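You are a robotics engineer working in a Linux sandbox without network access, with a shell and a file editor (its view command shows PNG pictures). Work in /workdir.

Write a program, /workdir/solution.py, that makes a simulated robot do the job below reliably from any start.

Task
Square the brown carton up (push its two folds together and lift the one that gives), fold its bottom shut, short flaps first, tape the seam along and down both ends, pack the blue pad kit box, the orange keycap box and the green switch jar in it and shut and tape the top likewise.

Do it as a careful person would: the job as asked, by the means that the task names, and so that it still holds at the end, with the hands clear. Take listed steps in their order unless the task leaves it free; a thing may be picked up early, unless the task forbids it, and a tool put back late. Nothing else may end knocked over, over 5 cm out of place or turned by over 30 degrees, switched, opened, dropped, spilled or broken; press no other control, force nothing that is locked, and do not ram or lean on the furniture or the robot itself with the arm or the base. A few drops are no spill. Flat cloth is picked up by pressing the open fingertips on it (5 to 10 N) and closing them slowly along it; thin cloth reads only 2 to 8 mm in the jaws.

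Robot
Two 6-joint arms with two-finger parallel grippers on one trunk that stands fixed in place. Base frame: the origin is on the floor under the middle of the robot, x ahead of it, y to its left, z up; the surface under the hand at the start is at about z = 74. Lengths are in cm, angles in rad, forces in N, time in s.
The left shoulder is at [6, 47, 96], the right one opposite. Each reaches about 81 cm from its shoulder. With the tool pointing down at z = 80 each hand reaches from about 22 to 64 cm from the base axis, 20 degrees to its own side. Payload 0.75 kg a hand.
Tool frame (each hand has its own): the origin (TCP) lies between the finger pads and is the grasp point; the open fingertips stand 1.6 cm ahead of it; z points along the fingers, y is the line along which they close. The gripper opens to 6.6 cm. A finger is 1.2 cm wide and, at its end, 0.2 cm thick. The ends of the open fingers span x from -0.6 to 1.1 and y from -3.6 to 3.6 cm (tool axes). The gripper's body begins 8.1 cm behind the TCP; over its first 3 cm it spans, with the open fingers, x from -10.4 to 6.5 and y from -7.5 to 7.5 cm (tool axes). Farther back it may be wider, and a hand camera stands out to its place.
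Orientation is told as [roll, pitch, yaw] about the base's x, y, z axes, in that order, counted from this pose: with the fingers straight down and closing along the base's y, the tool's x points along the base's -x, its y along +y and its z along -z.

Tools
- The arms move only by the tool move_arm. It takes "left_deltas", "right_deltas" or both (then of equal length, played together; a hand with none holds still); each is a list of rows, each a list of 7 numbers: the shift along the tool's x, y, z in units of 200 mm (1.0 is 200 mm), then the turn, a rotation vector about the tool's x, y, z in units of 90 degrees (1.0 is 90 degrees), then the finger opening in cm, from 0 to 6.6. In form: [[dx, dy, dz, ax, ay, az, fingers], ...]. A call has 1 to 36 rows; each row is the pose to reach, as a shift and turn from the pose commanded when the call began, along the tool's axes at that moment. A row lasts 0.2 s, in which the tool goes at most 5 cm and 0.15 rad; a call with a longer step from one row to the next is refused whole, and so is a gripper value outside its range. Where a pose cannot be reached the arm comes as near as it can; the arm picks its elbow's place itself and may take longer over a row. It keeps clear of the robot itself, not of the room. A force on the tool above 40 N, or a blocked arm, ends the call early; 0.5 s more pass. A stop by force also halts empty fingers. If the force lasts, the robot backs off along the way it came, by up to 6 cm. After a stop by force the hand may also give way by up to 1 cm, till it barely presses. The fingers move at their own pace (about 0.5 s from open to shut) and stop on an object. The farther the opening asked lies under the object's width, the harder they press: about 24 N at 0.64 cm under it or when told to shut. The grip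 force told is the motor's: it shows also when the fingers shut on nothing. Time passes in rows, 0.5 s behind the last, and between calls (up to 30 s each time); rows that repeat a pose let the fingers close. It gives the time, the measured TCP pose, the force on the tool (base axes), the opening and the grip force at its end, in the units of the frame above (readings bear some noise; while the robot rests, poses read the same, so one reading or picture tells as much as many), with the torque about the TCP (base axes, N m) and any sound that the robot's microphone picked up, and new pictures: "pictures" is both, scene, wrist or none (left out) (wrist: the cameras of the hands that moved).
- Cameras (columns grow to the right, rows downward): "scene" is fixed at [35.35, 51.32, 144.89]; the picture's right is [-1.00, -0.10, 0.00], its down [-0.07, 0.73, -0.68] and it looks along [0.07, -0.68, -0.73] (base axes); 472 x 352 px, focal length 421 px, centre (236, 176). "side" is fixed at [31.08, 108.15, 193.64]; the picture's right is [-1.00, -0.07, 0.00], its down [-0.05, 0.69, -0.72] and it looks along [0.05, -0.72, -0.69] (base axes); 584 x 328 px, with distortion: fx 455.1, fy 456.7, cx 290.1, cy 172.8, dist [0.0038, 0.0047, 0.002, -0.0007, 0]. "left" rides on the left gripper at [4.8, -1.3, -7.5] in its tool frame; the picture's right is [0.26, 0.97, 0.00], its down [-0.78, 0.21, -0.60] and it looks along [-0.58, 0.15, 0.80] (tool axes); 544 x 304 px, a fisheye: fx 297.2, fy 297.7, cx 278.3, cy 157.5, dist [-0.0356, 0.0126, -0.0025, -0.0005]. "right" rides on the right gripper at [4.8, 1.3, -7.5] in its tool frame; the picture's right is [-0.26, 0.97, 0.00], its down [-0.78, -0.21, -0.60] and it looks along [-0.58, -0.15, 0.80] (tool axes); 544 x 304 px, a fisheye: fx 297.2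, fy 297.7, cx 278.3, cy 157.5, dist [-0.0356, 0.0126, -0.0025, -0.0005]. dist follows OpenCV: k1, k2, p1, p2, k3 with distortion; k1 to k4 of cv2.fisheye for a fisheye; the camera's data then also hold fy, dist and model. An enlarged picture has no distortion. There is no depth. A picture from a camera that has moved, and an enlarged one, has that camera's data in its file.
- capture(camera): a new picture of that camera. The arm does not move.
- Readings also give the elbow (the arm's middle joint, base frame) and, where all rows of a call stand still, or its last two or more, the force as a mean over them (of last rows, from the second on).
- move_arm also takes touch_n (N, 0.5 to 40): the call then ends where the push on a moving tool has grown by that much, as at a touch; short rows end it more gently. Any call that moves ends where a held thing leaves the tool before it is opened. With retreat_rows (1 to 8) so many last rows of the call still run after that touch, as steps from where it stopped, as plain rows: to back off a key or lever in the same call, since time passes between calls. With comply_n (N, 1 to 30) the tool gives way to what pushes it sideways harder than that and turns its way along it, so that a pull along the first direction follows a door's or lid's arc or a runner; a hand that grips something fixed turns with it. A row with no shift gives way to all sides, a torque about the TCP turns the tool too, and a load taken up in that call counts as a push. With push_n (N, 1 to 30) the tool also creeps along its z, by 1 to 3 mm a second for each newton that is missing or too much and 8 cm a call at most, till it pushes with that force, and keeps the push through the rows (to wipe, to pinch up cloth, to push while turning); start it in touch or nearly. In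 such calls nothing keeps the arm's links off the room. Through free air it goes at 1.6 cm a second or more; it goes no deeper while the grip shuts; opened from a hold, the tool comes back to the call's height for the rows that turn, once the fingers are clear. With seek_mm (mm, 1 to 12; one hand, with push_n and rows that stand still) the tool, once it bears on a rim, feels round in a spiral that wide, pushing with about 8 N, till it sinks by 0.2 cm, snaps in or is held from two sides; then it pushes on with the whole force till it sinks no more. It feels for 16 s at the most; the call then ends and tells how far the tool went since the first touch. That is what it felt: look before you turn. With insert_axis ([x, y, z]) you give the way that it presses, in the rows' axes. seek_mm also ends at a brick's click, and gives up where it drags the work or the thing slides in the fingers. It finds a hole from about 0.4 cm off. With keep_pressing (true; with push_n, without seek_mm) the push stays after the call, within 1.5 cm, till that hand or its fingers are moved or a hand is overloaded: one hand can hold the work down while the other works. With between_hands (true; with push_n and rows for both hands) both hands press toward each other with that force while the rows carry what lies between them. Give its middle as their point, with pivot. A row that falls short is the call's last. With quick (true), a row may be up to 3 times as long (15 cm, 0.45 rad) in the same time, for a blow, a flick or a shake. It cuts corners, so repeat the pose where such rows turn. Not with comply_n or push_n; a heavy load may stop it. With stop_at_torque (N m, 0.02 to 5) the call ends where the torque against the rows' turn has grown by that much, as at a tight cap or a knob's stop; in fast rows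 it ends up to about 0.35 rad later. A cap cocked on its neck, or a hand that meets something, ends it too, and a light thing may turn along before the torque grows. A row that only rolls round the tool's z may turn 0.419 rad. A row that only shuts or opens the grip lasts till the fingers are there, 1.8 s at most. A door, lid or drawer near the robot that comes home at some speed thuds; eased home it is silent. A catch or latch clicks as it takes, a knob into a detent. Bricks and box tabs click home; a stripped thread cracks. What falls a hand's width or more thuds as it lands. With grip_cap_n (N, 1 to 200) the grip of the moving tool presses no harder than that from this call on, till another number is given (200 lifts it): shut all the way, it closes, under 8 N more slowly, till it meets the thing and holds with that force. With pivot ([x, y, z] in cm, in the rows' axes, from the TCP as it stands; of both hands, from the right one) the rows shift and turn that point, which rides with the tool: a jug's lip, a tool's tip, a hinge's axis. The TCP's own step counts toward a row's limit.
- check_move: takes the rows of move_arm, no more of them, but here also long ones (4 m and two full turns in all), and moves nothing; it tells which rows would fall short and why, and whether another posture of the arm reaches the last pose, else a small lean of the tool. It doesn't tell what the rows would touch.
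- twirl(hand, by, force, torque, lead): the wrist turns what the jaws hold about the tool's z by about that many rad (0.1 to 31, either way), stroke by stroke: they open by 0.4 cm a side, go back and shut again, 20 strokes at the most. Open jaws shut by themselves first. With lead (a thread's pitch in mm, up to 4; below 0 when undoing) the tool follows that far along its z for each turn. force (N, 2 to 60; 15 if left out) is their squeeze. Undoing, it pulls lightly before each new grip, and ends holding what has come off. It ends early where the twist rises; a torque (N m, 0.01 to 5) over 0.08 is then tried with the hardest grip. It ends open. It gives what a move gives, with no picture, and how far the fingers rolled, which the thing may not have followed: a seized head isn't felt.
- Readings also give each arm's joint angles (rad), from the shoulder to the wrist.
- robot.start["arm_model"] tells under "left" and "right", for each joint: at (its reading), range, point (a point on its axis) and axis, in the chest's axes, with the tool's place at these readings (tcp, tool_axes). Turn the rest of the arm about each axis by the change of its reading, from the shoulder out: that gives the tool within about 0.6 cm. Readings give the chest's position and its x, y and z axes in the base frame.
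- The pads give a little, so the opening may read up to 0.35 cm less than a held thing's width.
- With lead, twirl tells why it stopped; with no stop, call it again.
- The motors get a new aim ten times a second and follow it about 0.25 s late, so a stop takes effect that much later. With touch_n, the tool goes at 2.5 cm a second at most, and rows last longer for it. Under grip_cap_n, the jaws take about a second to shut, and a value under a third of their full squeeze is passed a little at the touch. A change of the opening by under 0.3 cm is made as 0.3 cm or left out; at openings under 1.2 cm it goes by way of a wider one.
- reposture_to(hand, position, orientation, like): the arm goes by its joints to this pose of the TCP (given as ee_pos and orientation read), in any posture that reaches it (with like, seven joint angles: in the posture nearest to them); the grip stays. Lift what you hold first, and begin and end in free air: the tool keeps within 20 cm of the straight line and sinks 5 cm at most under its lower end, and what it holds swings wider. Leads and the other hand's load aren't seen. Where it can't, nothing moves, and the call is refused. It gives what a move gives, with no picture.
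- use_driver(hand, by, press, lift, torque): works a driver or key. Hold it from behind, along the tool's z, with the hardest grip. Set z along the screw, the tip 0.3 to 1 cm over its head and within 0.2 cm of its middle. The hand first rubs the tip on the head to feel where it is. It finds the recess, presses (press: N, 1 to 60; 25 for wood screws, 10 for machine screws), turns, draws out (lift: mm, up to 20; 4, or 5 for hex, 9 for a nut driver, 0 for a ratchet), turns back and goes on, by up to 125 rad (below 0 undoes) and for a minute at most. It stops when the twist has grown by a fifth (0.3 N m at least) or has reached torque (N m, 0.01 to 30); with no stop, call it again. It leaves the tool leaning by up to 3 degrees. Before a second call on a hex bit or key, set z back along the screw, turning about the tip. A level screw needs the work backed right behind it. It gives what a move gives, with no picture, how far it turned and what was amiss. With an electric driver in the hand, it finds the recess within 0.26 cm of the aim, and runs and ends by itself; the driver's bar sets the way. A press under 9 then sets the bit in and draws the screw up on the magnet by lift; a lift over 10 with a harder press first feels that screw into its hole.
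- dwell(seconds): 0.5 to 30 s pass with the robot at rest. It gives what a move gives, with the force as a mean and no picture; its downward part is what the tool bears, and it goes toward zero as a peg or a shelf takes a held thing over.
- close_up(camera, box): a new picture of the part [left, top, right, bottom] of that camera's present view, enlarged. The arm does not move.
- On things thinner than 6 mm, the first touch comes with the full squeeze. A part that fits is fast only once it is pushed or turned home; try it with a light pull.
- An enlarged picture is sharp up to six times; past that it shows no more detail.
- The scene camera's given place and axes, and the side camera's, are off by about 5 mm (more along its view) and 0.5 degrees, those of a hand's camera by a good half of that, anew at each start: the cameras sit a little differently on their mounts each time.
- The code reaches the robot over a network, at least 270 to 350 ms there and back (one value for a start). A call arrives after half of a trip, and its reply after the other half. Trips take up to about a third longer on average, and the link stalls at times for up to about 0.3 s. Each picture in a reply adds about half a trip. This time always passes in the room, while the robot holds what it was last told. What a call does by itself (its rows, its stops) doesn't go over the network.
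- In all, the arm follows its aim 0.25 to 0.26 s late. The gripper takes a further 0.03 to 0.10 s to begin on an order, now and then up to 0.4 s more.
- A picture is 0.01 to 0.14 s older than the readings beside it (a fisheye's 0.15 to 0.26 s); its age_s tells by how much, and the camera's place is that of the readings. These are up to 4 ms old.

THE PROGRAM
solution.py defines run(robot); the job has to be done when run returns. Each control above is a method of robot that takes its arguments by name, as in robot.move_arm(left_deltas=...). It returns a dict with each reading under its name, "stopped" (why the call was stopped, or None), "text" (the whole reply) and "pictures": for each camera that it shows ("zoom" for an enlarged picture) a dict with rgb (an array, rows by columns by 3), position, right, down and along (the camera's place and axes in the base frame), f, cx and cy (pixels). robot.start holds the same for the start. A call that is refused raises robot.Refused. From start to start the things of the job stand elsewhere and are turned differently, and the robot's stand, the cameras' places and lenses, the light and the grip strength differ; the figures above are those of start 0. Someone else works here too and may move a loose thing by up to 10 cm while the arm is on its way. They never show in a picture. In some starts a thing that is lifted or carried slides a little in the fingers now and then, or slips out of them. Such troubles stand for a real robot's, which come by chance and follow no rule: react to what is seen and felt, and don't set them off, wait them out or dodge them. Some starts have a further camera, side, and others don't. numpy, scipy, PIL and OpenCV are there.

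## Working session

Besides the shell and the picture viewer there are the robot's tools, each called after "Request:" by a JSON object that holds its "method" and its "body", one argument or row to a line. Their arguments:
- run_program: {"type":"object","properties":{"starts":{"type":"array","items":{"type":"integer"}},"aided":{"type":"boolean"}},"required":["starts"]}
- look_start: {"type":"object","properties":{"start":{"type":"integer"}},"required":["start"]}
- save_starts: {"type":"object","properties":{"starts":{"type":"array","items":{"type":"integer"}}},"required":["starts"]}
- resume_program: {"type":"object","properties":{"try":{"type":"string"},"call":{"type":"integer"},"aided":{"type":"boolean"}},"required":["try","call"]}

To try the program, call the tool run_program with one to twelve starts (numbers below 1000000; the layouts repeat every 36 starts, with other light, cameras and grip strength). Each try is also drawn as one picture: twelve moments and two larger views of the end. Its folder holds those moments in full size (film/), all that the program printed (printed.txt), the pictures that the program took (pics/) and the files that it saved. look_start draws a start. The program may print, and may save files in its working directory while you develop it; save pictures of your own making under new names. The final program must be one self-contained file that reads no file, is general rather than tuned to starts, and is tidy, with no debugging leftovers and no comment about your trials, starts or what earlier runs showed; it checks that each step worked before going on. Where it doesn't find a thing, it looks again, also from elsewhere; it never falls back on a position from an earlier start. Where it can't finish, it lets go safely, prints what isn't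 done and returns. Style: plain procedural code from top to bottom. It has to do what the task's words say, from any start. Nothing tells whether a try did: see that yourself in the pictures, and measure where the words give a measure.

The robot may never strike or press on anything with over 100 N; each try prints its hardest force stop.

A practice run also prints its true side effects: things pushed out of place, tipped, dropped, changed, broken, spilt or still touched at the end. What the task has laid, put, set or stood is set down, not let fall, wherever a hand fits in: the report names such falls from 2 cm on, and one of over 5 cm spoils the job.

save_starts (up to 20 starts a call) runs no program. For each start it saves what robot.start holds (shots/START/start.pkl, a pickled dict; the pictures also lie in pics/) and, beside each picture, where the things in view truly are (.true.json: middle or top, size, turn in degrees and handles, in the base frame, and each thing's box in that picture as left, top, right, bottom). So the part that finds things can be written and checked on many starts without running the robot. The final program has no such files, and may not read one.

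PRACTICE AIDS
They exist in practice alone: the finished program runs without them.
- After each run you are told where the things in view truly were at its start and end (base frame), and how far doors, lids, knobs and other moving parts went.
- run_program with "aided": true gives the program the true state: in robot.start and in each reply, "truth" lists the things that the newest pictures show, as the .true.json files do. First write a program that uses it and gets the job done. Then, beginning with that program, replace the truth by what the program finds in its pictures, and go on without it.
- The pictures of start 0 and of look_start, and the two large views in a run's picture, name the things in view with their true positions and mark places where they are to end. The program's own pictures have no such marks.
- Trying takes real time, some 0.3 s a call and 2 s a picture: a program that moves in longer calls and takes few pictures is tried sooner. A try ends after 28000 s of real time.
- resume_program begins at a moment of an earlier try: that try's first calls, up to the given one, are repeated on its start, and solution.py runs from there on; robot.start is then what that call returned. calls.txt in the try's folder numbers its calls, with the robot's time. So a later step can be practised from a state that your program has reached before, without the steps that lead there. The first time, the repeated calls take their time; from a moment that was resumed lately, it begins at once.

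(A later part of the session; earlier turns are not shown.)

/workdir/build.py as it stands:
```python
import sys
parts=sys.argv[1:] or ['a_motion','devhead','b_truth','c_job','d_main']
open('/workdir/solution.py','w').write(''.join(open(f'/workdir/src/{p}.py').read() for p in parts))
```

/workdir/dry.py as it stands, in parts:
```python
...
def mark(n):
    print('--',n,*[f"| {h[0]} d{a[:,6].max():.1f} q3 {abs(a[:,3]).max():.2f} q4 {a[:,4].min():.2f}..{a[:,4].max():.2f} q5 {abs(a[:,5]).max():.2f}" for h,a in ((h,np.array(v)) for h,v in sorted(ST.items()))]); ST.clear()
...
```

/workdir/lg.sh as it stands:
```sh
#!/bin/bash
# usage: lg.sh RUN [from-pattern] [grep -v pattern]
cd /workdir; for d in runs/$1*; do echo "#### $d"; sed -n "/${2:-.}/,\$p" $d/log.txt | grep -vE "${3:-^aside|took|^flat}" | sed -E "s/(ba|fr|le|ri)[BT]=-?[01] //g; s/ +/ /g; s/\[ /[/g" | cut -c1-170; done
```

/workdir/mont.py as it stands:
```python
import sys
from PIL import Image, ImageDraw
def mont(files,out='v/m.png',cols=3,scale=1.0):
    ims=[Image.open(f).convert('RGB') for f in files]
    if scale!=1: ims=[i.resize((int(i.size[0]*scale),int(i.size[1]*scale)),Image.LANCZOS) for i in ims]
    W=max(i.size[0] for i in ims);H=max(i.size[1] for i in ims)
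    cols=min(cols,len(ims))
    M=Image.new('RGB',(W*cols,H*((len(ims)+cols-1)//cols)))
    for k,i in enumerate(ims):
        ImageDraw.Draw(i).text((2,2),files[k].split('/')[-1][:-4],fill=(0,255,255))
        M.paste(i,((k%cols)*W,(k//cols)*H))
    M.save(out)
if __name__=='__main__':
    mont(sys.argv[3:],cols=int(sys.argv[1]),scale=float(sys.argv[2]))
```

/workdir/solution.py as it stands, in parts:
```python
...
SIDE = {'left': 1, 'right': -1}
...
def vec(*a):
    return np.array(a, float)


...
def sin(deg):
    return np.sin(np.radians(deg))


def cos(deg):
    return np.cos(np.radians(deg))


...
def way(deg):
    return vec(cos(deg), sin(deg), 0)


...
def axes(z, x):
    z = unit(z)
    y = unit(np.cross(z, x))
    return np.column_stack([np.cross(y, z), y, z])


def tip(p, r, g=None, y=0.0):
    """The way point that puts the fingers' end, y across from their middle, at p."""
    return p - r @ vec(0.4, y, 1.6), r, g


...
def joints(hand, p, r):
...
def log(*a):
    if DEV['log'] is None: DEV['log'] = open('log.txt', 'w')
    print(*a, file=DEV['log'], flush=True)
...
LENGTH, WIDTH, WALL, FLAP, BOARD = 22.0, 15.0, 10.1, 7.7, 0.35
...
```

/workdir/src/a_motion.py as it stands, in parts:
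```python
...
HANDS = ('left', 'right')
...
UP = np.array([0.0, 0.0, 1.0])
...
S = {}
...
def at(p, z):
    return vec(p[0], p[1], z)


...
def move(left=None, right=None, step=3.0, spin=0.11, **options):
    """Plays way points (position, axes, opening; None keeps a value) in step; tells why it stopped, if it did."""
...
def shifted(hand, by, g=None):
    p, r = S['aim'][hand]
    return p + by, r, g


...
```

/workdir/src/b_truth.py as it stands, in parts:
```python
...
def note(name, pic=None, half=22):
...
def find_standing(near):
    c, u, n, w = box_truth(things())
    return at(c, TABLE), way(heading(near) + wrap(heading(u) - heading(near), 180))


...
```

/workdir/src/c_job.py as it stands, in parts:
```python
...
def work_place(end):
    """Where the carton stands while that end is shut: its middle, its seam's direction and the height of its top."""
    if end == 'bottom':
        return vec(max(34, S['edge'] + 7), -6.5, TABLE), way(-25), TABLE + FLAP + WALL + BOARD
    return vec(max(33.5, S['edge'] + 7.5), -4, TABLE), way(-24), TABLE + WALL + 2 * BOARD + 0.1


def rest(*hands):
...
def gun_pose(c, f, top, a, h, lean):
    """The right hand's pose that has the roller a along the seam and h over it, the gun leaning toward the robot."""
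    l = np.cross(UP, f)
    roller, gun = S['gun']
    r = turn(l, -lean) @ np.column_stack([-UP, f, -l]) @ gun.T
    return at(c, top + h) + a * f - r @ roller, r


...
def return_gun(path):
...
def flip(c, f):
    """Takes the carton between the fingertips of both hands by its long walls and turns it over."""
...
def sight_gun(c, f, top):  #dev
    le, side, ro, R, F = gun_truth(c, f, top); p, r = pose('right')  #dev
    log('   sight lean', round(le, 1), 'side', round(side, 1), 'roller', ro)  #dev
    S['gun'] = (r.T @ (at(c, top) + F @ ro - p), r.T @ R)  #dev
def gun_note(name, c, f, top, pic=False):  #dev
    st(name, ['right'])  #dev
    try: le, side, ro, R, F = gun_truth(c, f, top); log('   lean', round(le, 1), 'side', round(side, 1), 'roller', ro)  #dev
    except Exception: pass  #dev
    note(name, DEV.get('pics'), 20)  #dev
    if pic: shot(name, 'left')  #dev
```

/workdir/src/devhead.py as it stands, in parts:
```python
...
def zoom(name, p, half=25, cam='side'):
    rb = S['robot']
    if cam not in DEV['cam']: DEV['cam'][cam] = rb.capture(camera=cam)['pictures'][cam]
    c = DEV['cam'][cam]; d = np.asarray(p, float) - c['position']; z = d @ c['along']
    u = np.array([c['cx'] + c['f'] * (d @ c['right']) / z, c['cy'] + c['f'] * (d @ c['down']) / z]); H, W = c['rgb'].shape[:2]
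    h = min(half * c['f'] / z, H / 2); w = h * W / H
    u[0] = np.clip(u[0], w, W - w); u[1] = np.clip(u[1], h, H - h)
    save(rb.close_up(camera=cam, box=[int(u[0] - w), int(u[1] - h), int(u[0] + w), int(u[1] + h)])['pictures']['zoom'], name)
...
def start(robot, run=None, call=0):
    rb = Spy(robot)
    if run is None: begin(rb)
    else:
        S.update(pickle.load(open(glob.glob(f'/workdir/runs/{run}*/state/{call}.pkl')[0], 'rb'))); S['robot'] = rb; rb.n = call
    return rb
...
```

Request:
{"method": "resume_program", "body": {
  "try": "049_start12",
  "call": 400,
  "aided": true
}}

```text
start 12: the program ran to its end; ended at 573 s after 38 calls; force stops 0; side effects: tape gun is still touched; picture: runs/050_start12/film.png
truly, at the start (base frame, cm): brown carton middle [43.1, -11.8, 74.2], turned -73.0 degrees; blue pad kit box middle [31.2, 10.4, 75.9], turned -75.0 degrees; brown carton inside top [38.8, -13.1, 81.8], turned -73.0 degrees; orange keycap box middle [42.0, 14.3, 75.3], turned -89.0 degrees; green switch jar middle [55.4, 6.4, 76.2], turned -58.0 degrees; brown carton back wall middle [47.4, -26.2, 75.1], turned to 178.0 degrees (shut 90.0, open 0.0); brown carton back bottom flap middle [38.9, -28.7, 75.1], turned to 0.0 degrees (shut 90.0, open 0.0); brown carton right wall middle [48.4, -29.6, 74.4], turned to 2.0 degrees (shut 90.0, open 0.0); brown carton right bottom flap middle [40.3, -32.0, 74.4], turned to -0.0 degrees (shut 90.0, open 0.0); brown carton back top flap middle [55.9, -23.6, 75.1], turned to 0.0 degrees (shut 90.0, open 0.0); brown carton right top flap middle [56.5, -27.1, 74.4], turned to -0.0 degrees (shut 90.0, open 0.0); brown carton front bottom flap middle [34.6, -14.4, 74.2],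 turned to 0.0 degrees (shut 90.0, open 0.0); brown carton left wall middle [42.1, -8.5, 74.8], turned to 2.0 degrees (shut 90.0, open 0.0); brown carton left bottom flap middle [34.0, -10.9, 74.8], turned to 0.0 degrees (shut 90.0, open 0.0); brown carton front top flap middle [51.6, -9.3, 74.2], turned to 0.0 degrees (shut 90.0, open 0.0); brown carton left top flap middle [50.2, -6.0, 74.8], turned to 0.0 degrees (shut 90.0, open 0.0)
truly, at the end (base frame, cm): brown carton middle [37.8, 2.0, 86.6], turned 154.0 degrees; blue pad kit box middle [31.7, 22.7, 75.9], turned 0.0 degrees; brown carton inside top [34.4, -4.9, 91.1], turned 154.0 degrees; orange keycap box middle [48.0, 20.0, 75.3], turned -45.0 degrees; green switch jar middle [54.0, 25.4, 76.3], turned -46.0 degrees; red tape gun middle [36.7, -37.1, 101.2], turned 165.0 degrees; brown carton right wall middle [24.1, 0.2, 86.6], turned to 87.4 degrees (shut 90.0, open 0.0); brown carton right bottom flap middle [27.4, -1.6, 91.3], turned to 90.0 degrees (shut 90.0, open 0.0); brown carton right top flap middle [24.1, 0.2, 78.2], turned to -0.1 degrees (shut 90.0, open 0.0); brown carton back bottom flap middle [32.1, -8.1, 91.7], turned to 90.2 degrees (shut 90.0, open 0.0); brown carton front bottom flap middle [36.1, -1.4, 91.7], turned to 90.3 degrees (shut 90.0, open 0.0); brown carton back wall middle [30.5, -11.5, 86.6], turned to 92.6 degrees (shut 90.0, open 0.0); brown carton back top flap middle [30.5, -11.4, 77.8], turned to 0.9 degrees (shut 90.0, open 0.0); brown carton left bottom flap middle [40.8, -7.8, 91.3], turned to 90.0 degrees (shut 90.0, open 0.0); brown carton front top flap middle [37.7, 1.9, 77.8], turned to 1.8 degrees (shut 90.0, open 0.0); brown carton left wall middle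 [44.2, -9.7, 86.6], turned to 87.4 degrees (shut 90.0, open 0.0)
truly, parts that move: brown carton back wall turns from 90 (shut) to 0 (open) degrees: 178 at the start, 92.6 to 178 on the way, 92.6 at the end; brown carton back bottom flap turns from 90 (shut) to 0 (open) degrees: 0 at the start, 0 to 90.3 on the way, 90.2 at the end; brown carton right wall turns from 90 (shut) to 0 (open) degrees: 2 at the start, 2 to 87.4 on the way, 87.4 at the end; brown carton right bottom flap turns from 90 (shut) to 0 (open) degrees: -0 at the start, -0 to 90 on the way, 90 at the end; brown carton back top flap turns from 90 (shut) to 0 (open) degrees: 0 at the start, 0 to 2.4 on the way, 0.9 at the end; brown carton right top flap turns from 90 (shut) to 0 (open) degrees: -0 at the start, -0.1 to -0 on the way, -0.1 at the end; brown carton front bottom flap turns from 90 (shut) to 0 (open) degrees: 0 at the start, 0 to 90.3 on the way, 90.3 at the end; brown carton left wall turns from 90 (shut) to 0 (open) degrees: 2 at the start, 2 to 87.4 on the way, 87.4 at the end
```

```bash
cd /workdir; ./lg.sh 050 | sed -E 's/w=\[[^]]*\] //; s/(le|ri)[BW]=(8|9)[0-9] //g'; python3 mont.py 3 0.8 runs/050*/s*.png
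```

```text
#### runs/050_start12
 drop r p=[19.9 0.9 113.4] err=[-0. -0.3 0.6] F=[-1. -11. -10.] o=2.16 g=31.5
 lean 14.5 side -2.7 roller [-13.2 0.8 0.3]
drop: t=527 c=[33.6 -5.7 86.6] az=153 baB=90 frB=90 
 tilt r p=[6.9 7.7 106.9] err=[-0.1 0. 0.5] F=[-0. 2. -0.] o=2.16 g=32.0
 lean 53.1 side -4.1 roller [-15.8 1.3 0. ]
tilt: t=537 c=[33.6 -5.7 86.6] az=153 baB=90 frB=90 
== tilt call 414 t=537
 corner r p=[9.9 5.9 106.4] err=[-1.5 0.4 -0.4] F=[-7. 17. -2.] o=2.16 g=32.8
 lean 51.9 side -4.7 roller [-12.4 1.3 -0.6]
corner: t=542 c=[33.7 -5.8 86.6] az=154 baB=90 frB=90 
 n1 r p=[10.1 5.7 105. ] err=[-1.3 0.2 -0. ] F=[-4. 7. -1.] o=2.16 g=32.6
 lean 51.0 side -4.9 roller [-12.5 1.3 -2.4]
n1: t=547 c=[33.7 -5.8 86.6] az=154 baB=90 frB=90 
 n2 r p=[10.2 5.7 103.4] err=[-1.2 0.2 0.4] F=[-3. 2. -0.] o=2.18 g=32.4
 lean 51.0 side -4.9 roller [-12.4 1.4 -4. ]
n2: t=552 c=[33.8 -5.8 86.6] az=154 baB=90 frB=90 
 TEXT 435 heard: snap
```

View /workdir/v/m.png

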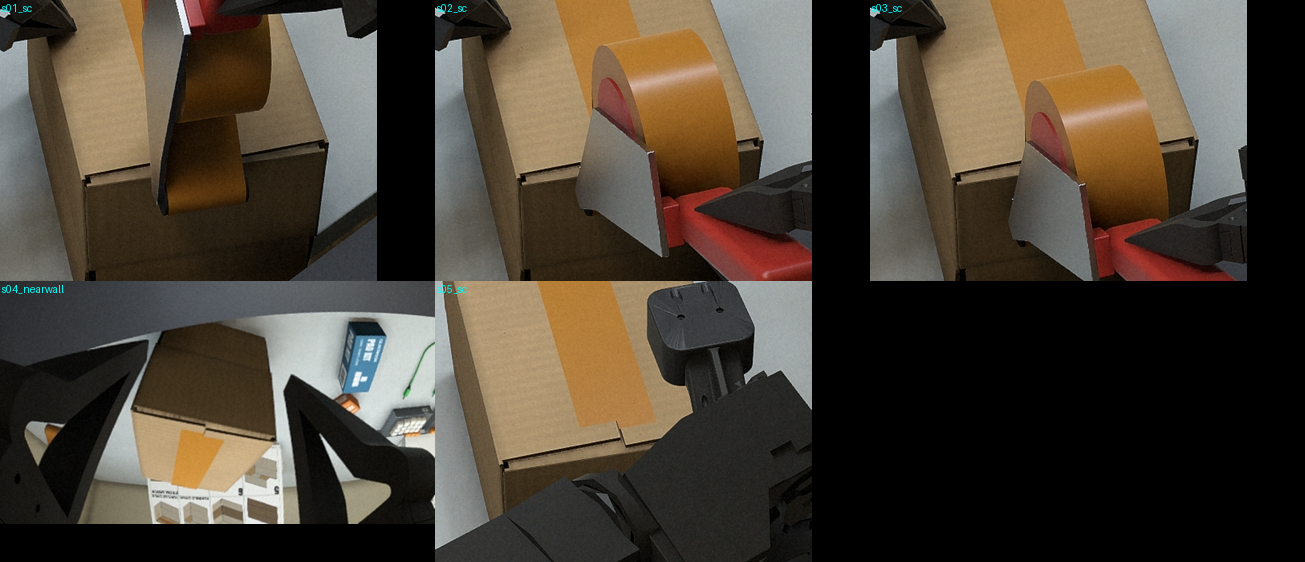

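```bash
cd /workdir
cat > src/t_x.py <<'EOF'


def run(robot):
    robot = start(robot, '050_start12', 414)
    _, f, top = work_place('bottom')
    c, f = find_standing(f)
    l = np.cross(UP, f)
    def roll(steps, step):
        return move(right=[gun_pose(c, f, top, *s) for s in steps], step=step, spin=0.05)
    sight_gun(c, f, top)
    roll([(-14.5, -0.6, 53)], 0.7)
    gun_note('tilt', c, f, top)
    roll([(-9.6, -0.4, 53)], 0.4)
    gun_note('corner', c, f, top)
    roll([(-9.6, -2, 53)], 0.3)
    gun_note('n1', c, f, top)
    roll([(-9.6, -4, 53)], 0.3)
    gun_note('n2', c, f, top)
    roll([(-14.5, -4, 53), (-15.5, 0, 45), (-11, 6, 25), (-6, 6, 10)], 1)
    gun_note('off', c, f, top); zoom('sc', at(c, top - 3) - 8 * f, 9, 'scene')
    roll([(-7, 3, 10)], 1); roll([(-7.5, -1, 10)], 0.4)
    gun_note('on', c, f, top)
    roll([(-12.2, -1.0, 12), (-13.5, -0.6, 14)], 0.25)
    gun_note('drop', c, f, top)
    roll([(-14.5, 0.5, 25), (-14.5, 0.5, 53), (-14.5, -0.4, 53)], 0.7)
    roll([(-9.6, -0.4, 53)], 0.4)
    gun_note('corner', c, f, top)
    roll([(-9.6, -4, 53)], 0.3)
    gun_note('n2', c, f, top)
    roll([(-14.5, -4, 53), (-15.5, 0, 45), (-11, 6, 25), (-6, 6, 10)], 1)
    zoom('sc', at(c, top - 3) - 8 * f, 9, 'scene')
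    move(left=shifted('left', 3 * l + 8 * UP))
    p, r = gun_pose(c, f, top, 0, 6, 0)
    move(right=[(p - 4 * l, r), (at(p - 26 * l + 12 * f, 108), r)])
    zoom('sc', at(c, top - 3) - 8 * f, 9, 'scene')
EOF
python3 build.py a_motion devhead b_truth c_job t_x
```

```text
(no output)
```

Request:
{"method": "resume_program", "body": {
  "try": "050_start12",
  "call": 414,
  "aided": true
}}

```text
start 12: the program ran to its end; ended at 619 s after 60 calls; force stops 0; side effects: tape gun is still touched; picture: runs/051_start12/film.png
truly, at the start (base frame, cm): brown carton middle [43.1, -11.8, 74.2], turned -73.0 degrees; blue pad kit box middle [31.2, 10.4, 75.9], turned -75.0 degrees; brown carton inside top [38.8, -13.1, 81.8], turned -73.0 degrees; orange keycap box middle [42.0, 14.3, 75.3], turned -89.0 degrees; green switch jar middle [55.4, 6.4, 76.2], turned -58.0 degrees; brown carton back wall middle [47.4, -26.2, 75.1], turned to 178.0 degrees (shut 90.0, open 0.0); brown carton back bottom flap middle [38.9, -28.7, 75.1], turned to 0.0 degrees (shut 90.0, open 0.0); brown carton right wall middle [48.4, -29.6, 74.4], turned to 2.0 degrees (shut 90.0, open 0.0); brown carton right bottom flap middle [40.3, -32.0, 74.4], turned to -0.0 degrees (shut 90.0, open 0.0); brown carton back top flap middle [55.9, -23.6, 75.1], turned to 0.0 degrees (shut 90.0, open 0.0); brown carton right top flap middle [56.5, -27.1, 74.4], turned to -0.0 degrees (shut 90.0, open 0.0); brown carton front bottom flap middle [34.6, -14.4, 74.2], turned to 0.0 degrees (shut 90.0, open 0.0); brown carton left wall middle [42.1, -8.5, 74.8], turned to 2.0 degrees (shut 90.0, open 0.0); brown carton left bottom flap middle [34.0, -10.9, 74.8], turned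 to 0.0 degrees (shut 90.0, open 0.0); brown carton front top flap middle [51.6, -9.3, 74.2], turned to 0.0 degrees (shut 90.0, open 0.0); brown carton left top flap middle [50.2, -6.0, 74.8], turned to 0.0 degrees (shut 90.0, open 0.0)
truly, at the end (base frame, cm): brown carton middle [37.8, 1.9, 86.6], turned 155.0 degrees; blue pad kit box middle [31.7, 22.7, 75.9], turned 0.0 degrees; brown carton inside top [34.5, -5.1, 91.1], turned 155.0 degrees; orange keycap box middle [48.0, 20.0, 75.3], turned -45.0 degrees; green switch jar middle [54.0, 25.4, 76.3], turned -46.0 degrees; brown carton front bottom flap middle [36.2, -1.6, 91.7], turned to 90.3 degrees (shut 90.0, open 0.0); red tape gun middle [36.3, -37.8, 101.4], turned -144.0 degrees; brown carton left bottom flap middle [41.0, -7.9, 91.3], turned to 90.0 degrees (shut 90.0, open 0.0); brown carton back bottom flap middle [32.3, -8.3, 91.7], turned to 90.2 degrees (shut 90.0, open 0.0); brown carton right bottom flap middle [27.5, -1.9, 91.3], turned to 90.0 degrees (shut 90.0, open 0.0); brown carton left wall middle [44.4, -9.7, 86.6], turned to 87.4 degrees (shut 90.0, open 0.0); brown carton right wall middle [24.1, -0.2, 86.6], turned to 87.4 degrees (shut 90.0, open 0.0); brown carton front top flap middle [37.7, 1.8, 77.8], turned to 1.9 degrees (shut 90.0, open 0.0); brown carton back wall middle [30.7, -11.7, 86.6], turned to 92.6 degrees (shut 90.0, open 0.0); brown carton left top flap middle [44.4, -9.7, 78.2], turned to 0.3 degrees (shut 90.0, open 0.0); brown carton right top flap middle [24.1, -0.2, 78.2], turned to -0.1 degrees (shut 90.0, open 0.0)
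truly, parts that move: brown carton back wall turns from 90 (shut) to 0 (open) degrees: 178 at the start, 92.6 to 178 on the way, 92.6 at the end; brown carton back bottom flap turns from 90 (shut) to 0 (open) degrees: 0 at the start, 0 to 90.3 on the way, 90.2 at the end; brown carton right wall turns from 90 (shut) to 0 (open) degrees: 2 at the start, 2 to 87.4 on the way, 87.4 at the end; brown carton right bottom flap turns from 90 (shut) to 0 (open) degrees: -0 at the start, -0 to 90 on the way, 90 at the end; brown carton back top flap turns from 90 (shut) to 0 (open) degrees: 0 at the start, 0 to 0 on the way, 0 at the end; brown carton right top flap turns from 90 (shut) to 0 (open) degrees: -0 at the start, -0.1 to -0 on the way, -0.1 at the end; brown carton front bottom flap turns from 90 (shut) to 0 (open) degrees: 0 at the start, 0 to 90.3 on the way, 90.3 at the end; brown carton left wall turns from 90 (shut) to 0 (open) degrees: 2 at the start, 2 to 87.4 on the way, 87.4 at the end
```

```bash
cd /workdir; ./lg.sh 051 | sed -E 's/w=\[[^]]*\] //; s/(le|ri)[BW]=(8|9)[0-9] //g'; python3 mont.py 3 0.8 runs/051*/s*.png
```

```text
#### runs/051_start12
 sight lean 53.8 side -3.6 roller [-15.6 1.1 0.1]
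 tilt r p=[7.9 7.3 106. ] err=[-0.1 0.3 -0.4] F=[-6. 19. -2.] o=2.16 g=31.5
 lean 51.4 side -1.9 roller [-15. 0.6 -1.4]
tilt: t=542 c=[33.6 -5.8 86.6] az=153 baB=90 frB=90 
 corner r p=[10.7 5.3 106.3] err=[-1.7 0.4 -0.3] F=[-8. 18. -1.] o=2.18 g=32.7
 lean 47.6 side -4.1 roller [-12.6 1. -1.8]
corner: t=548 c=[33.8 -5.8 86.6] az=154 baB=90 frB=90 
 n1 r p=[10.9 5.1 105. ] err=[-1.5 0.3 0.1] F=[-4. 6. -1.] o=2.18 g=33.3
 lean 47.3 side -3.8 roller [-12.5 0.9 -3.2]
n1: t=552 c=[33.8 -5.8 86.6] az=154 baB=90 frB=90 
 n2 r p=[11. 5.1 103.3] err=[-1.4 0.2 0.3] F=[-4. 2. 0.] o=2.18 g=33.0
 lean 46.8 side -3.8 roller [-12.5 1. -5. ]
n2: t=556 c=[33.8 -5.8 86.6] az=154 baB=90 frB=90 
 off r p=[28.2 -3.2 118.9] err=[0.1 -0.2 0.3] F=[4. 8. 0.] o=2.18 g=33.2
 lean 6.9 side -0.5 roller [-6.7 0. 5.5]
off: t=568 c=[33.8 -5.8 86.6] az=154 baB=90 frB=90 
 on r p=[26.6 -2.5 114.4] err=[-0.1 -0.2 2.8] F=[3. 6. 12.] o=2.18 g=32.7
 lean 8.6 side -1.4 roller [-7.8 0.2 1. ]
on: t=576 c=[33.8 -5.8 86.6] az=154 baB=90 frB=90 
 TEXT 453 heard: rip
 drop r p=[20. 0.7 112.6] err=[-0. -0.3 0.7] F=[-0. -10. -8.] o=2.16 g=31.8
 lean 13.2 side 1.9 roller [-13.5 -0.9 -0.6]
drop: t=585 c=[33.8 -5.8 86.6] az=154 baB=90 frB=90 
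 corner r p=[10.8 5.2 106.3] err=[-1.6 0.4 -0.3] F=[-8. 16. -1.] o=2.18 g=33.6
 lean 48.4 side -0.3 roller [-12.3 -0.3 -1.7]
corner: t=596 c=[33.8 -5.8 86.6] az=154 baB=90 frB=90 
 n2 r p=[11. 5. 103.3] err=[-1.4 0.2 0.3] F=[-4. 2. 0.] o=2.18 g=33.0
 lean 47.0 side 0.0 roller [-12.4 -0.4 -5. ]
n2: t=602 c=[33.8 -5.8 86.6] az=154 baB=90 frB=90 
 TEXT 473 heard: snap
```

View /workdir/v/m.png

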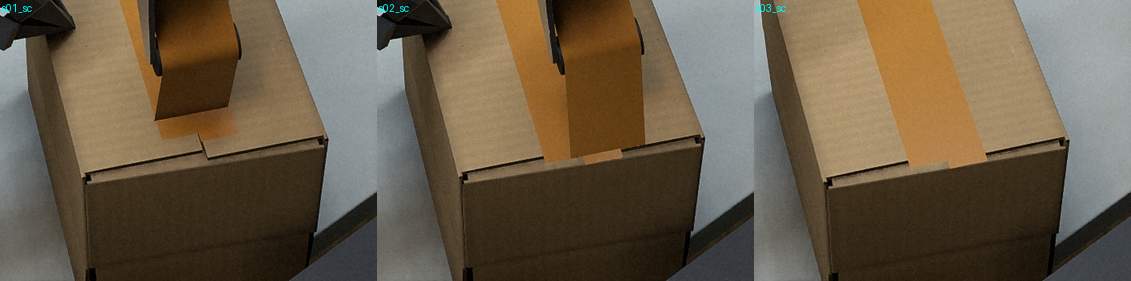

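```bash
cd /workdir; cat > src/t_x.py <<'EOF'


def run(robot):
    robot = start(robot, '049_start12', 400)
    _, f, top = work_place('bottom')
    c, f = find_standing(f)
    l = np.cross(UP, f)
    def roll(steps, step):
        return move(right=[gun_pose(c, f, top, *s) for s in steps], step=step, spin=0.05)
    def show():
        roll([(-15.5, -2, 55), (-15.5, 0, 45), (-11, 6, 25), (-6, 6, 10)], 1)
        zoom('sc', at(c, top - 3) - 8 * f, 9, 'scene')
        roll([(-11, 6, 25), (-15, 1, 45)], 1)
    sight_gun(c, f, top)
    roll([(-10, 2.5, 10), (-7, 2.5, 10)], 1); roll([(-7.5, -1, 10)], 0.4)
    roll([(-12.2, -1.0, 12), (-13.5, -0.6, 14)], 0.25)
    gun_note('drop', c, f, top); mark('drop')
    roll([(-14.5, 0.5, 25), (-14.5, 1, 60)], 0.7)
    gun_note('tilt', c, f, top); mark('tilt')
    roll([(-9, 1.2, 60)], 0.4)
    for h in (0.4, -0.5, -1.5, -3):
        gun_note('n', c, f, top)
        roll([(-8.6, h, 60)], 0.2)
    gun_note('n', c, f, top)
    show()
    roll([(-15, -4, 60)], 1); roll([(-8.6, -4, 60)], 0.4)
    gun_note('up', c, f, top)
    roll([(-8.6, 0.5, 60)], 0.2)
    gun_note('up', c, f, top)
    show()
EOF
python3 build.py a_motion devhead b_truth c_job t_x
```

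```text
(no output)
```

Request:
{"method": "resume_program", "body": {
  "try": "049_start12",
  "call": 400,
  "aided": true
}}

```text
start 12: the program ran to its end; ended at 618 s after 61 calls; force stops 0; side effects: carton front bottom is still touched; tape gun is still touched; picture: runs/052_start12/film.png
truly, at the start (base frame, cm): brown carton middle [43.1, -11.8, 74.2], turned -73.0 degrees; blue pad kit box middle [31.2, 10.4, 75.9], turned -75.0 degrees; brown carton inside top [38.8, -13.1, 81.8], turned -73.0 degrees; orange keycap box middle [42.0, 14.3, 75.3], turned -89.0 degrees; green switch jar middle [55.4, 6.4, 76.2], turned -58.0 degrees; brown carton back wall middle [47.4, -26.2, 75.1], turned to 178.0 degrees (shut 90.0, open 0.0); brown carton back bottom flap middle [38.9, -28.7, 75.1], turned to 0.0 degrees (shut 90.0, open 0.0); brown carton right wall middle [48.4, -29.6, 74.4], turned to 2.0 degrees (shut 90.0, open 0.0); brown carton right bottom flap middle [40.3, -32.0, 74.4], turned to -0.0 degrees (shut 90.0, open 0.0); brown carton back top flap middle [55.9, -23.6, 75.1], turned to 0.0 degrees (shut 90.0, open 0.0); brown carton right top flap middle [56.5, -27.1, 74.4], turned to -0.0 degrees (shut 90.0, open 0.0); brown carton front bottom flap middle [34.6, -14.4, 74.2], turned to 0.0 degrees (shut 90.0, open 0.0); brown carton left wall middle [42.1, -8.5, 74.8], turned to 2.0 degrees (shut 90.0, open 0.0); brown carton left bottom flap middle [34.0, -10.9, 74.8], turned to 0.0 degrees (shut 90.0, open 0.0); brown carton front top flap middle [51.6, -9.3, 74.2], turned to 0.0 degrees (shut 90.0, open 0.0); brown carton left top flap middle [50.2, -6.0, 74.8], turned to 0.0 degrees (shut 90.0, open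 0.0)
truly, at the end (base frame, cm): brown carton middle [37.6, 0.9, 86.6], turned 154.0 degrees; blue pad kit box middle [31.7, 22.7, 75.9], turned 0.0 degrees; brown carton inside top [34.2, -6.0, 91.1], turned 154.0 degrees; orange keycap box middle [48.0, 20.0, 75.3], turned -45.0 degrees; green switch jar middle [54.0, 25.4, 76.3], turned -46.0 degrees; brown carton front bottom flap middle [35.9, -2.6, 91.7], turned to 90.3 degrees (shut 90.0, open 0.0); brown carton left bottom flap middle [40.6, -9.0, 91.3], turned to 90.0 degrees (shut 90.0, open 0.0); red tape gun middle [14.0, 3.8, 106.7], turned -27.0 degrees; brown carton back bottom flap middle [31.9, -9.2, 91.7], turned to 90.2 degrees (shut 90.0, open 0.0); brown carton right bottom flap middle [27.2, -2.8, 91.3], turned to 90.0 degrees (shut 90.0, open 0.0); brown carton left wall middle [44.0, -10.8, 86.6], turned to 87.4 degrees (shut 90.0, open 0.0); brown carton front top flap middle [37.6, 0.9, 77.8], turned to -0.9 degrees (shut 90.0, open 0.0); brown carton right wall middle [23.9, -1.0, 86.6], turned to 87.4 degrees (shut 90.0, open 0.0); brown carton back wall middle [30.3, -12.7, 86.6], turned to 92.6 degrees (shut 90.0, open 0.0); brown carton left top flap middle [44.0, -10.8, 78.2], turned to 0.3 degrees (shut 90.0, open 0.0); brown carton right top flap middle [23.9, -1.0, 78.2], turned to -0.1 degrees (shut 90.0, open 0.0)
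truly, parts that move: brown carton back wall turns from 90 (shut) to 0 (open) degrees: 178 at the start, 92.6 to 178 on the way, 92.6 at the end; brown carton back bottom flap turns from 90 (shut) to 0 (open) degrees: 0 at the start, 0 to 90.3 on the way, 90.2 at the end; brown carton right wall turns from 90 (shut) to 0 (open) degrees: 2 at the start, 2 to 87.4 on the way, 87.4 at the end; brown carton right bottom flap turns from 90 (shut) to 0 (open) degrees: -0 at the start, -0 to 90 on the way, 90 at the end; brown carton back top flap turns from 90 (shut) to 0 (open) degrees: 0 at the start, 0 to 0 on the way, 0 at the end; brown carton right top flap turns from 90 (shut) to 0 (open) degrees: -0 at the start, -0.1 to -0 on the way, -0.1 at the end; brown carton front bottom flap turns from 90 (shut) to 0 (open) degrees: 0 at the start, 0 to 90.3 on the way, 90.3 at the end; brown carton left wall turns from 90 (shut) to 0 (open) degrees: 2 at the start, 2 to 87.4 on the way, 87.4 at the end
```

```bash
cd /workdir; ./lg.sh 052 | sed -E 's/w=\[[^]]*\] //; s/(le|ri)[BW]=(8|9)[0-9] //g' | grep -v "baB=90 frB=90"; python3 mont.py 3 0.8 runs/052*/s*.png
```

```text
#### runs/052_start12
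 sight lean 11.0 side -3.8 roller [-10.8 1.6 1. ]
 TEXT 407 heard: rip
 drop r p=[19.9 0.7 113.3] err=[-0.1 -0.3 0.6] F=[-1. -12. -12.] o=2.16 g=32.8
 lean 12.8 side -0.5 roller [-13.8 -0.2 0.2]
== drop call 411 t=536
 tilt r p=[5.8 8. 106.9] err=[-0.1 -0. 0.2] F=[6. -17. -9.] o=2.16 g=32.5
 lean 57.1 side -0.8 roller [-15.9 -0.1 1.1]
== tilt call 416 t=545
 n r p=[10.7 5.8 106.5] err=[-0.2 0.3 -0.4] F=[-5. 16. -2.] o=2.16 g=32.3
 lean 57.8 side -1.1 roller [-10.4 0.3 0.9]
 n r p=[10.9 5.6 106.3] err=[-0.3 0.2 0.3] F=[-4. 15. 2.] o=2.16 g=32.7
 lean 58.5 side -1.9 roller [-9.8 0.5 0.9]
 n r p=[11.1 5.6 106. ] err=[-0.1 0.2 0.9] F=[-3. 7. 4.] o=2.16 g=32.6
 lean 59.9 side -1.6 roller [-9.4 0.5 1.1]
 n r p=[11.2 5.5 105.5] err=[0. 0.1 1.4] F=[-2. 6. 7.] o=2.18 g=32.7
 lean 61.5 side -2.2 roller [-9. 0.7 1. ]
 TEXT 437 heard: rip
 n r p=[11.3 5.5 104.5] err=[0.1 0.1 1.8] F=[-1. 2. 10.] o=2.27 g=33.0
 lean 65.4 side -2.2 roller [-8.2 0.6 1. ]
 TEXT 442 heard: rip
 up r p=[9.3 5.8 101.2] err=[-1.8 0.4 -0.5] F=[-10. 16. -5.] o=2.18 g=33.2
 lean 53.9 side -3.0 roller [-12.4 0.4 -5.4]
 up r p=[9.8 5.7 105.6] err=[-1.4 0.3 -0.6] F=[-5. 4. -9.] o=2.21 g=33.1
 lean 52.6 side -2.7 roller [-12.4 0.4 -1.3]
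 TEXT 458 heard: snap
```

View /workdir/v/m.png

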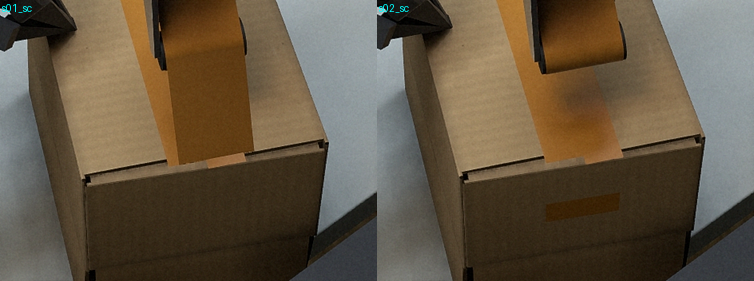

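```bash
cd /workdir; cat > src/t_x.py <<'EOF'


def run(robot):
    robot = start(robot, '052_start12', 416)
    _, f, top = work_place('bottom')
    c, f = find_standing(f)
    l = np.cross(UP, f)
    def roll(steps, step):
        return move(right=[gun_pose(c, f, top, *s) for s in steps], step=step, spin=0.05)
    def show():
        roll([(-15.5, -2, 55), (-15.5, 0, 45), (-11, 6, 25), (-6, 6, 10)], 1)
        zoom('sc', at(c, top - 3) - 8 * f, 9, 'scene')
        roll([(-11, 6, 25), (-15, 1, 45)], 1)
    roll([(-14, -1, 60), (-11, -0.8, 60), (-8.6, 0.3, 60)], 0.4)
    gun_note('n', c, f, top)
    roll([(-8.6, 1.2, 60)], 0.2)
    gun_note('n', c, f, top)
    roll([(-8.6, -3.5, 60)], 0.2)
    gun_note('n', c, f, top)
    show()
    roll([(-15, -4, 60)], 1); roll([(-8.6, -4, 60)], 0.4)
    roll([(-8.6, 1.5, 60)], 0.2)
    gun_note('up', c, f, top)
    roll([(-9, 2.5, 60)], 0.2)
    gun_note('up', c, f, top)
    roll([(-11, 4, 55), (-11, 6, 25), (-6, 6, 10)], 1)
    zoom('sc', at(c, top - 3) - 8 * f, 9, 'scene')
    move(left=shifted('left', 3 * l + 8 * UP))
    p, r = gun_pose(c, f, top, 0, 6, 0)
    move(right=[(p - 4 * l, r), (at(p - 26 * l + 12 * f, 108), r)])
    return_gun(S['path'])
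    rest(*HANDS)
    note('closed', True, 14); mark('closed')
    flip(*find_standing(work_place('bottom')[1]))
    note('flipped', True); mark('flipped')
EOF
python3 build.py a_motion devhead b_truth c_job t_x
```

```text
(no output)
```

Request:
{"method": "resume_program", "body": {
  "try": "052_start12",
  "call": 416,
  "aided": true
}}

```text
start 12: the program ran to its end; ended at 672 s after 72 calls; force stops 0; side effects: carton is still touched; carton back is still touched; picture: runs/053_start12/film.png
truly, at the start (base frame, cm): brown carton middle [43.1, -11.8, 74.2], turned -73.0 degrees; blue pad kit box middle [31.2, 10.4, 75.9], turned -75.0 degrees; brown carton inside top [38.8, -13.1, 81.8], turned -73.0 degrees; orange keycap box middle [42.0, 14.3, 75.3], turned -89.0 degrees; green switch jar middle [55.4, 6.4, 76.2], turned -58.0 degrees; brown carton back wall middle [47.4, -26.2, 75.1], turned to 178.0 degrees (shut 90.0, open 0.0); brown carton back bottom flap middle [38.9, -28.7, 75.1], turned to 0.0 degrees (shut 90.0, open 0.0); brown carton right wall middle [48.4, -29.6, 74.4], turned to 2.0 degrees (shut 90.0, open 0.0); brown carton right bottom flap middle [40.3, -32.0, 74.4], turned to -0.0 degrees (shut 90.0, open 0.0); brown carton back top flap middle [55.9, -23.6, 75.1], turned to 0.0 degrees (shut 90.0, open 0.0); brown carton right top flap middle [56.5, -27.1, 74.4], turned to -0.0 degrees (shut 90.0, open 0.0); brown carton front bottom flap middle [34.6, -14.4, 74.2], turned to 0.0 degrees (shut 90.0, open 0.0); brown carton left wall middle [42.1, -8.5, 74.8], turned to 2.0 degrees (shut 90.0, open 0.0); brown carton left bottom flap middle [34.0, -10.9, 74.8], turned to 0.0 degrees (shut 90.0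, open 0.0); brown carton front top flap middle [51.6, -9.3, 74.2], turned to 0.0 degrees (shut 90.0, open 0.0); brown carton left top flap middle [50.2, -6.0, 74.8], turned to 0.0 degrees (shut 90.0, open 0.0)
truly, at the end (base frame, cm): brown carton middle [39.1, 2.5, 89.8], turned 150.0 degrees; blue pad kit box middle [31.7, 22.7, 75.9], turned 0.0 degrees; brown carton inside top [34.2, -3.8, 93.8], turned 150.0 degrees; orange keycap box middle [48.0, 20.0, 75.3], turned -45.0 degrees; green switch jar middle [54.0, 25.4, 76.3], turned -46.0 degrees; brown carton back wall middle [31.0, -10.6, 89.0], turned to 92.6 degrees (shut 90.0, open 0.0); brown carton back bottom flap middle [31.6, -6.7, 94.1], turned to 90.1 degrees (shut 90.0, open 0.0); brown carton front top flap middle [41.3, 1.5, 81.3], turned to 1.3 degrees (shut 90.0, open 0.0); brown carton front bottom flap middle [35.9, -0.3, 94.5], turned to 90.3 degrees (shut 90.0, open 0.0); brown carton back top flap middle [33.3, -11.4, 80.5], turned to 0.4 degrees (shut 90.0, open 0.0); brown carton right bottom flap middle [27.7, -0.1, 92.0], turned to 90.0 degrees (shut 90.0, open 0.0); brown carton right wall middle [25.7, 1.4, 86.4], turned to 87.4 degrees (shut 90.0, open 0.0); brown carton left bottom flap middle [40.1, -7.0, 95.9], turned to 90.0 degrees (shut 90.0, open 0.0); brown carton right top flap middle [27.9, 0.6, 78.3], turned to -0.1 degrees (shut 90.0, open 0.0); brown carton left wall middle [44.4, -9.5, 92.4], turned to 87.4 degrees (shut 90.0, open 0.0); brown carton left top flap middle [46.5, -10.3, 84.3], turned to 0.3 degrees (shut 90.0, open 0.0)
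truly, parts that move: brown carton back wall turns from 90 (shut) to 0 (open) degrees: 178 at the start, 92.5 to 178 on the way, 92.6 at the end; brown carton back bottom flap turns from 90 (shut) to 0 (open) degrees: 0 at the start, 0 to 90.3 on the way, 90.1 at the end; brown carton right wall turns from 90 (shut) to 0 (open) degrees: 2 at the start, 2 to 87.5 on the way, 87.4 at the end; brown carton right bottom flap turns from 90 (shut) to 0 (open) degrees: -0 at the start, -0 to 90 on the way, 90 at the end; brown carton back top flap turns from 90 (shut) to 0 (open) degrees: 0 at the start, 0 to 0.4 on the way, 0.4 at the end; brown carton right top flap turns from 90 (shut) to 0 (open) degrees: -0 at the start, -0.1 to -0 on the way, -0.1 at the end; brown carton front bottom flap turns from 90 (shut) to 0 (open) degrees: 0 at the start, 0 to 90.3 on the way, 90.3 at the end; brown carton left wall turns from 90 (shut) to 0 (open) degrees: 2 at the start, 2 to 87.5 on the way, 87.4 at the end
```

```bash
cd /workdir; ./lg.sh 053 | sed -E 's/(le|ri)[BW]=(8|9)[0-9] //g' | grep -v "^n: \|^up: "; python3 mont.py 3 0.8 runs/053*/s*.png
```

```text
#### runs/053_start12
 TEXT 419 heard: rip
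 n r p=[9.4 5.7 105.5] err=[-1.8 0.4 -0.4] F=[-9. 18. -3.] o=2.18 g=32.6
 lean 54.0 side -2.5 roller [-12.4 0.3 -1.1]
 n r p=[9.7 5.7 106.4] err=[-1.5 0.4 -0.5] F=[-4. 3. -8.] o=2.21 g=32.7
 lean 53.8 side -2.2 roller [-12.1 0.3 -0.1]
 TEXT 429 heard: rip, rip
 n r p=[9.7 5.5 102.6] err=[-1.5 0.2 0.5] F=[-4. 4. 1.] o=2.18 g=33.2
 lean 53.9 side -0.3 roller [-12.1 -0.4 -4. ]
 TEXT 434 heard: snap
 TEXT 440 heard: rip
 up r p=[10.2 5.5 106.8] err=[-1. 0.2 -0.4] F=[-2. 1. -9.] o=2.21 g=32.8
 lean 53.9 side 1.1 roller [-11.6 -0.6 0.2]
 up r p=[10.7 5.4 108.3] err=[-0.1 -0.1 0.1] F=[4. -14. -8.] o=2.21 g=32.7
 lean 54.0 side 1.6 roller [-11.1 -0.7 1.7]
 TEXT 451 heard: snap
{'name': 'red tape gun', 'centre': [51.0, -53.8, 76.9], 'size': [30.7, 12.5, 5.8], 'yaw': 10.0, 'tilt': 0, 'foot_top_z': [74.0, 79.8], 'handles': [[42.1, -57.1, 76.9]]}
closed: t=647 c=[34.3 -4.8 86.6] az=155 w=[-0. -0. -1.] baB=90 frB=90 
== closed call 471 t=647
 TEXT 475 right hand out of reach, approached as far as the arm can: row 5 (row 5: the arm would meet the robot's body; short by 1.1 cm and 0.0 rad)
 TEXT 476 right hand out of reach, approached as far as the arm can: row 1 (row 1: the arm would meet the robot's body; short by 0.6 cm and 0.0 rad)
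 squeeze l p=[38.6 6.2 83.9] err=[0. 0. 0.] F=[-6. 4. 5.] o=2.23 g=0.1
 squeeze r p=[28.6 -16.2 85.8] err=[0. 0. 0.] F=[-1. -3. 7.] o=2.21 g=0.1
squeeze: t=661 c=[34.3 -4.8 86.6] az=155 w=[-0. -0. -1.] baB=90 frB=90 
 TEXT 480 right hand out of reach, approached as far as the arm can: row 12 (row 12: the arm would meet the robot's body; short by 0.0 cm and 0.105 rad)
 turned l p=[40.2 5.3 89.4] err=[0. 0. 0.] F=[12. 8. -5.] o=2.21 g=0.0
 turned r p=[29.8 -12.2 89.6] err=[0. 0. 0.] F=[-10. -16. 8.] o=2.21 g=0.0
turned: t=666 c=[35.1 -4.1 89.5] az=149 w=[0.3 -0.1 -1. ] baB=90 frB=90 
 TEXT 484 right hand out of reach, approached as far as the arm can: row 1 (row 1: the arm would meet the robot's body; short by 0.4 cm and 0.087 rad)
 TEXT 485 right hand out of reach, approached as far as the arm can: row 1 (row 1: the arm would meet the robot's body; short by 0.6 cm and 0.087 rad)
flipped: t=670 c=[35.1 -4. 89.5] az=150 w=[0.3 -0.1 -1. ] baB=90 frB=90 
== flipped call 488 t=670
```

View /workdir/v/m.png

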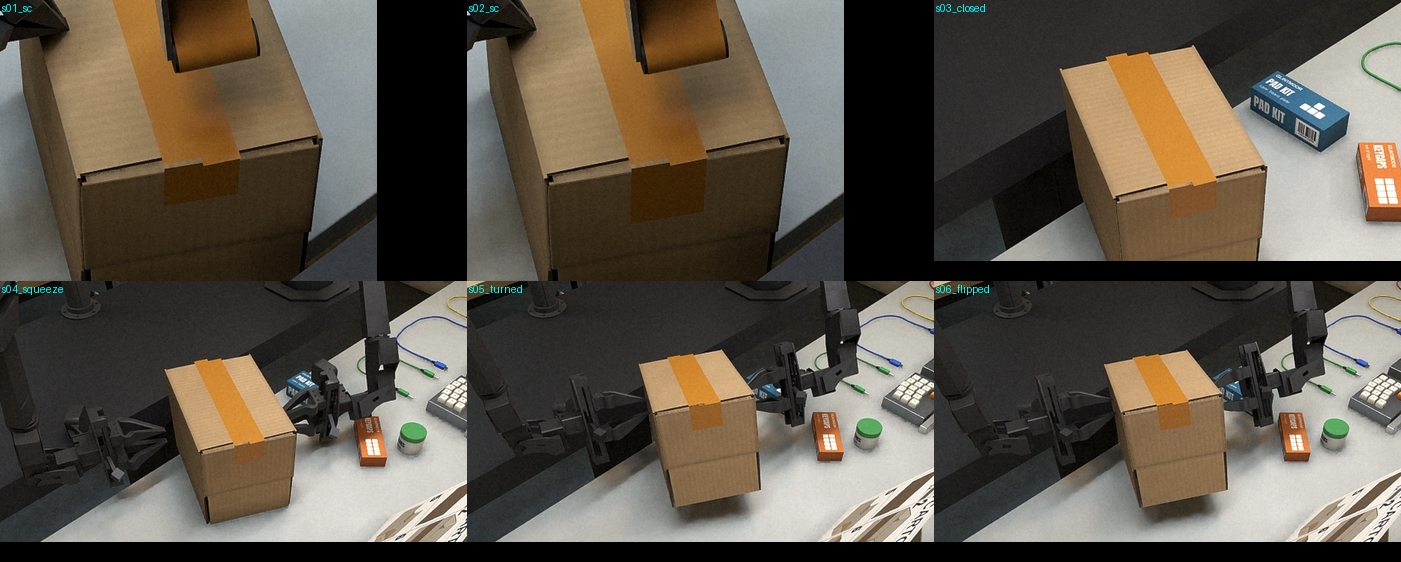

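```bash
cd /workdir
cat > src/t_x.py <<'EOF'


def run(robot):
    import re
    robot = start(robot, '053_start12', 471)
    h = 'right'
    p0, r0 = S['cmd'][h]
    for y in (-8, -18, -28):
        out = []
        for x in (8, 12, 14, 16, 18, 20, 22):
            r = axes(-UP, way(-90))
            rows = [np.r_[r0.T @ (vec(x, y, z) - p0) / 20, Rot.from_matrix(r0.T @ r).as_rotvec() / (np.pi / 2), 0].tolist() for z in range(100, 74, -1)]
            t = robot.check_move(right_deltas=rows)['text']
            m = re.search(r'row (\d+)', t)
            out.append((x, 101 - int(m.group(1)) if m else None))
        log(y, out)
    log(t[:400])
EOF
python3 build.py a_motion devhead b_truth c_job t_x
cat > /tmp/q.py <<'EOF'
import sys; sys.path.insert(0,'/workdir')
from solution import *
for c,az,z in (((34,-6.5),-25,84),((34,-5),-25,90.5),((36,-5),-10,90.5),((40,-5),-25,90.5),((33.5,-4),-24,82)):
    f=way(az); l=np.cross(UP,f)
    for h in HANDS:
        out=[]
        for phi in range(-90,271,45):
            x=-(cos(phi)*f+sin(phi)*UP)
            p,r,_=tip(at(c,z)+SIDE[h]*7.85*l,axes(-SIDE[h]*l,x))
            q=joints(h,p,r); out.append(f"{phi}:{q[5]:.1f}")
        print(c,az,z,h,np.round(q[:5],2).tolist(),' '.join(out))
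EOF
python3 /tmp/q.py
```

```text
(34, -6.5) -25 84 left [0.59, 1.03, 1.39, 1.68, 1.47] -90:0.7 -45:-0.1 0:-0.8 45:-1.6 90:-2.4 135:3.1 180:2.3 225:1.5 270:0.7
(34, -6.5) -25 84 right [0.73, 0.77, 2.52, 2.73, 1.71] -90:-0.1 -45:-0.8 0:-1.6 45:-2.4 90:3.1 135:2.3 180:1.5 225:0.7 270:-0.1
(34, -5) -25 90.5 left [0.56, 0.85, 1.5, 1.66, 1.48] -90:0.8 -45:0.0 0:-0.8 45:-1.6 90:-2.3 135:-3.1 180:2.3 225:1.6 270:0.8
(34, -5) -25 90.5 right [0.78, 0.47, 2.57, 2.78, 1.48] -90:0.0 -45:-0.7 0:-1.5 45:-2.3 90:-3.1 135:2.4 180:1.6 225:0.8 270:0.0
(36, -5) -10 90.5 left [0.58, 0.73, 1.79, 1.91, 1.34] -90:0.6 -45:-0.2 0:-1.0 45:-1.7 90:-2.5 135:2.9 180:2.2 225:1.4 270:0.6
(36, -5) -10 90.5 right [0.48, 0.52, 2.35, 2.21, 1.41] -90:0.2 -45:-0.6 0:-1.3 45:-2.1 90:-2.9 135:2.6 180:1.8 225:1.0 270:0.2
(40, -5) -25 90.5 left [0.5, 0.99, 1.19, 1.61, 1.52] -90:1.0 -45:0.2 0:-0.6 45:-1.4 90:-2.2 135:-3.0 180:2.5 225:1.7 270:1.0
(40, -5) -25 90.5 right [0.62, 0.51, 2.41, 2.61, 1.38] -90:0.1 -45:-0.7 0:-1.4 45:-2.2 90:-3.0 135:2.5 180:1.7 225:0.9 270:0.1
(33.5, -4) -24 82 left [0.55, 1.04, 1.48, 1.68, 1.5] -90:0.6 -45:-0.2 0:-0.9 45:-1.7 90:-2.5 135:3.0 180:2.2 225:1.4 270:0.6
(33.5, -4) -24 82 right [0.8, 0.85, 2.43, 2.79, 1.7] -90:-0.0 -45:-0.8 0:-1.6 45:-2.4 90:3.1 135:2.3 180:1.5 225:0.7 270:-0.0
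```

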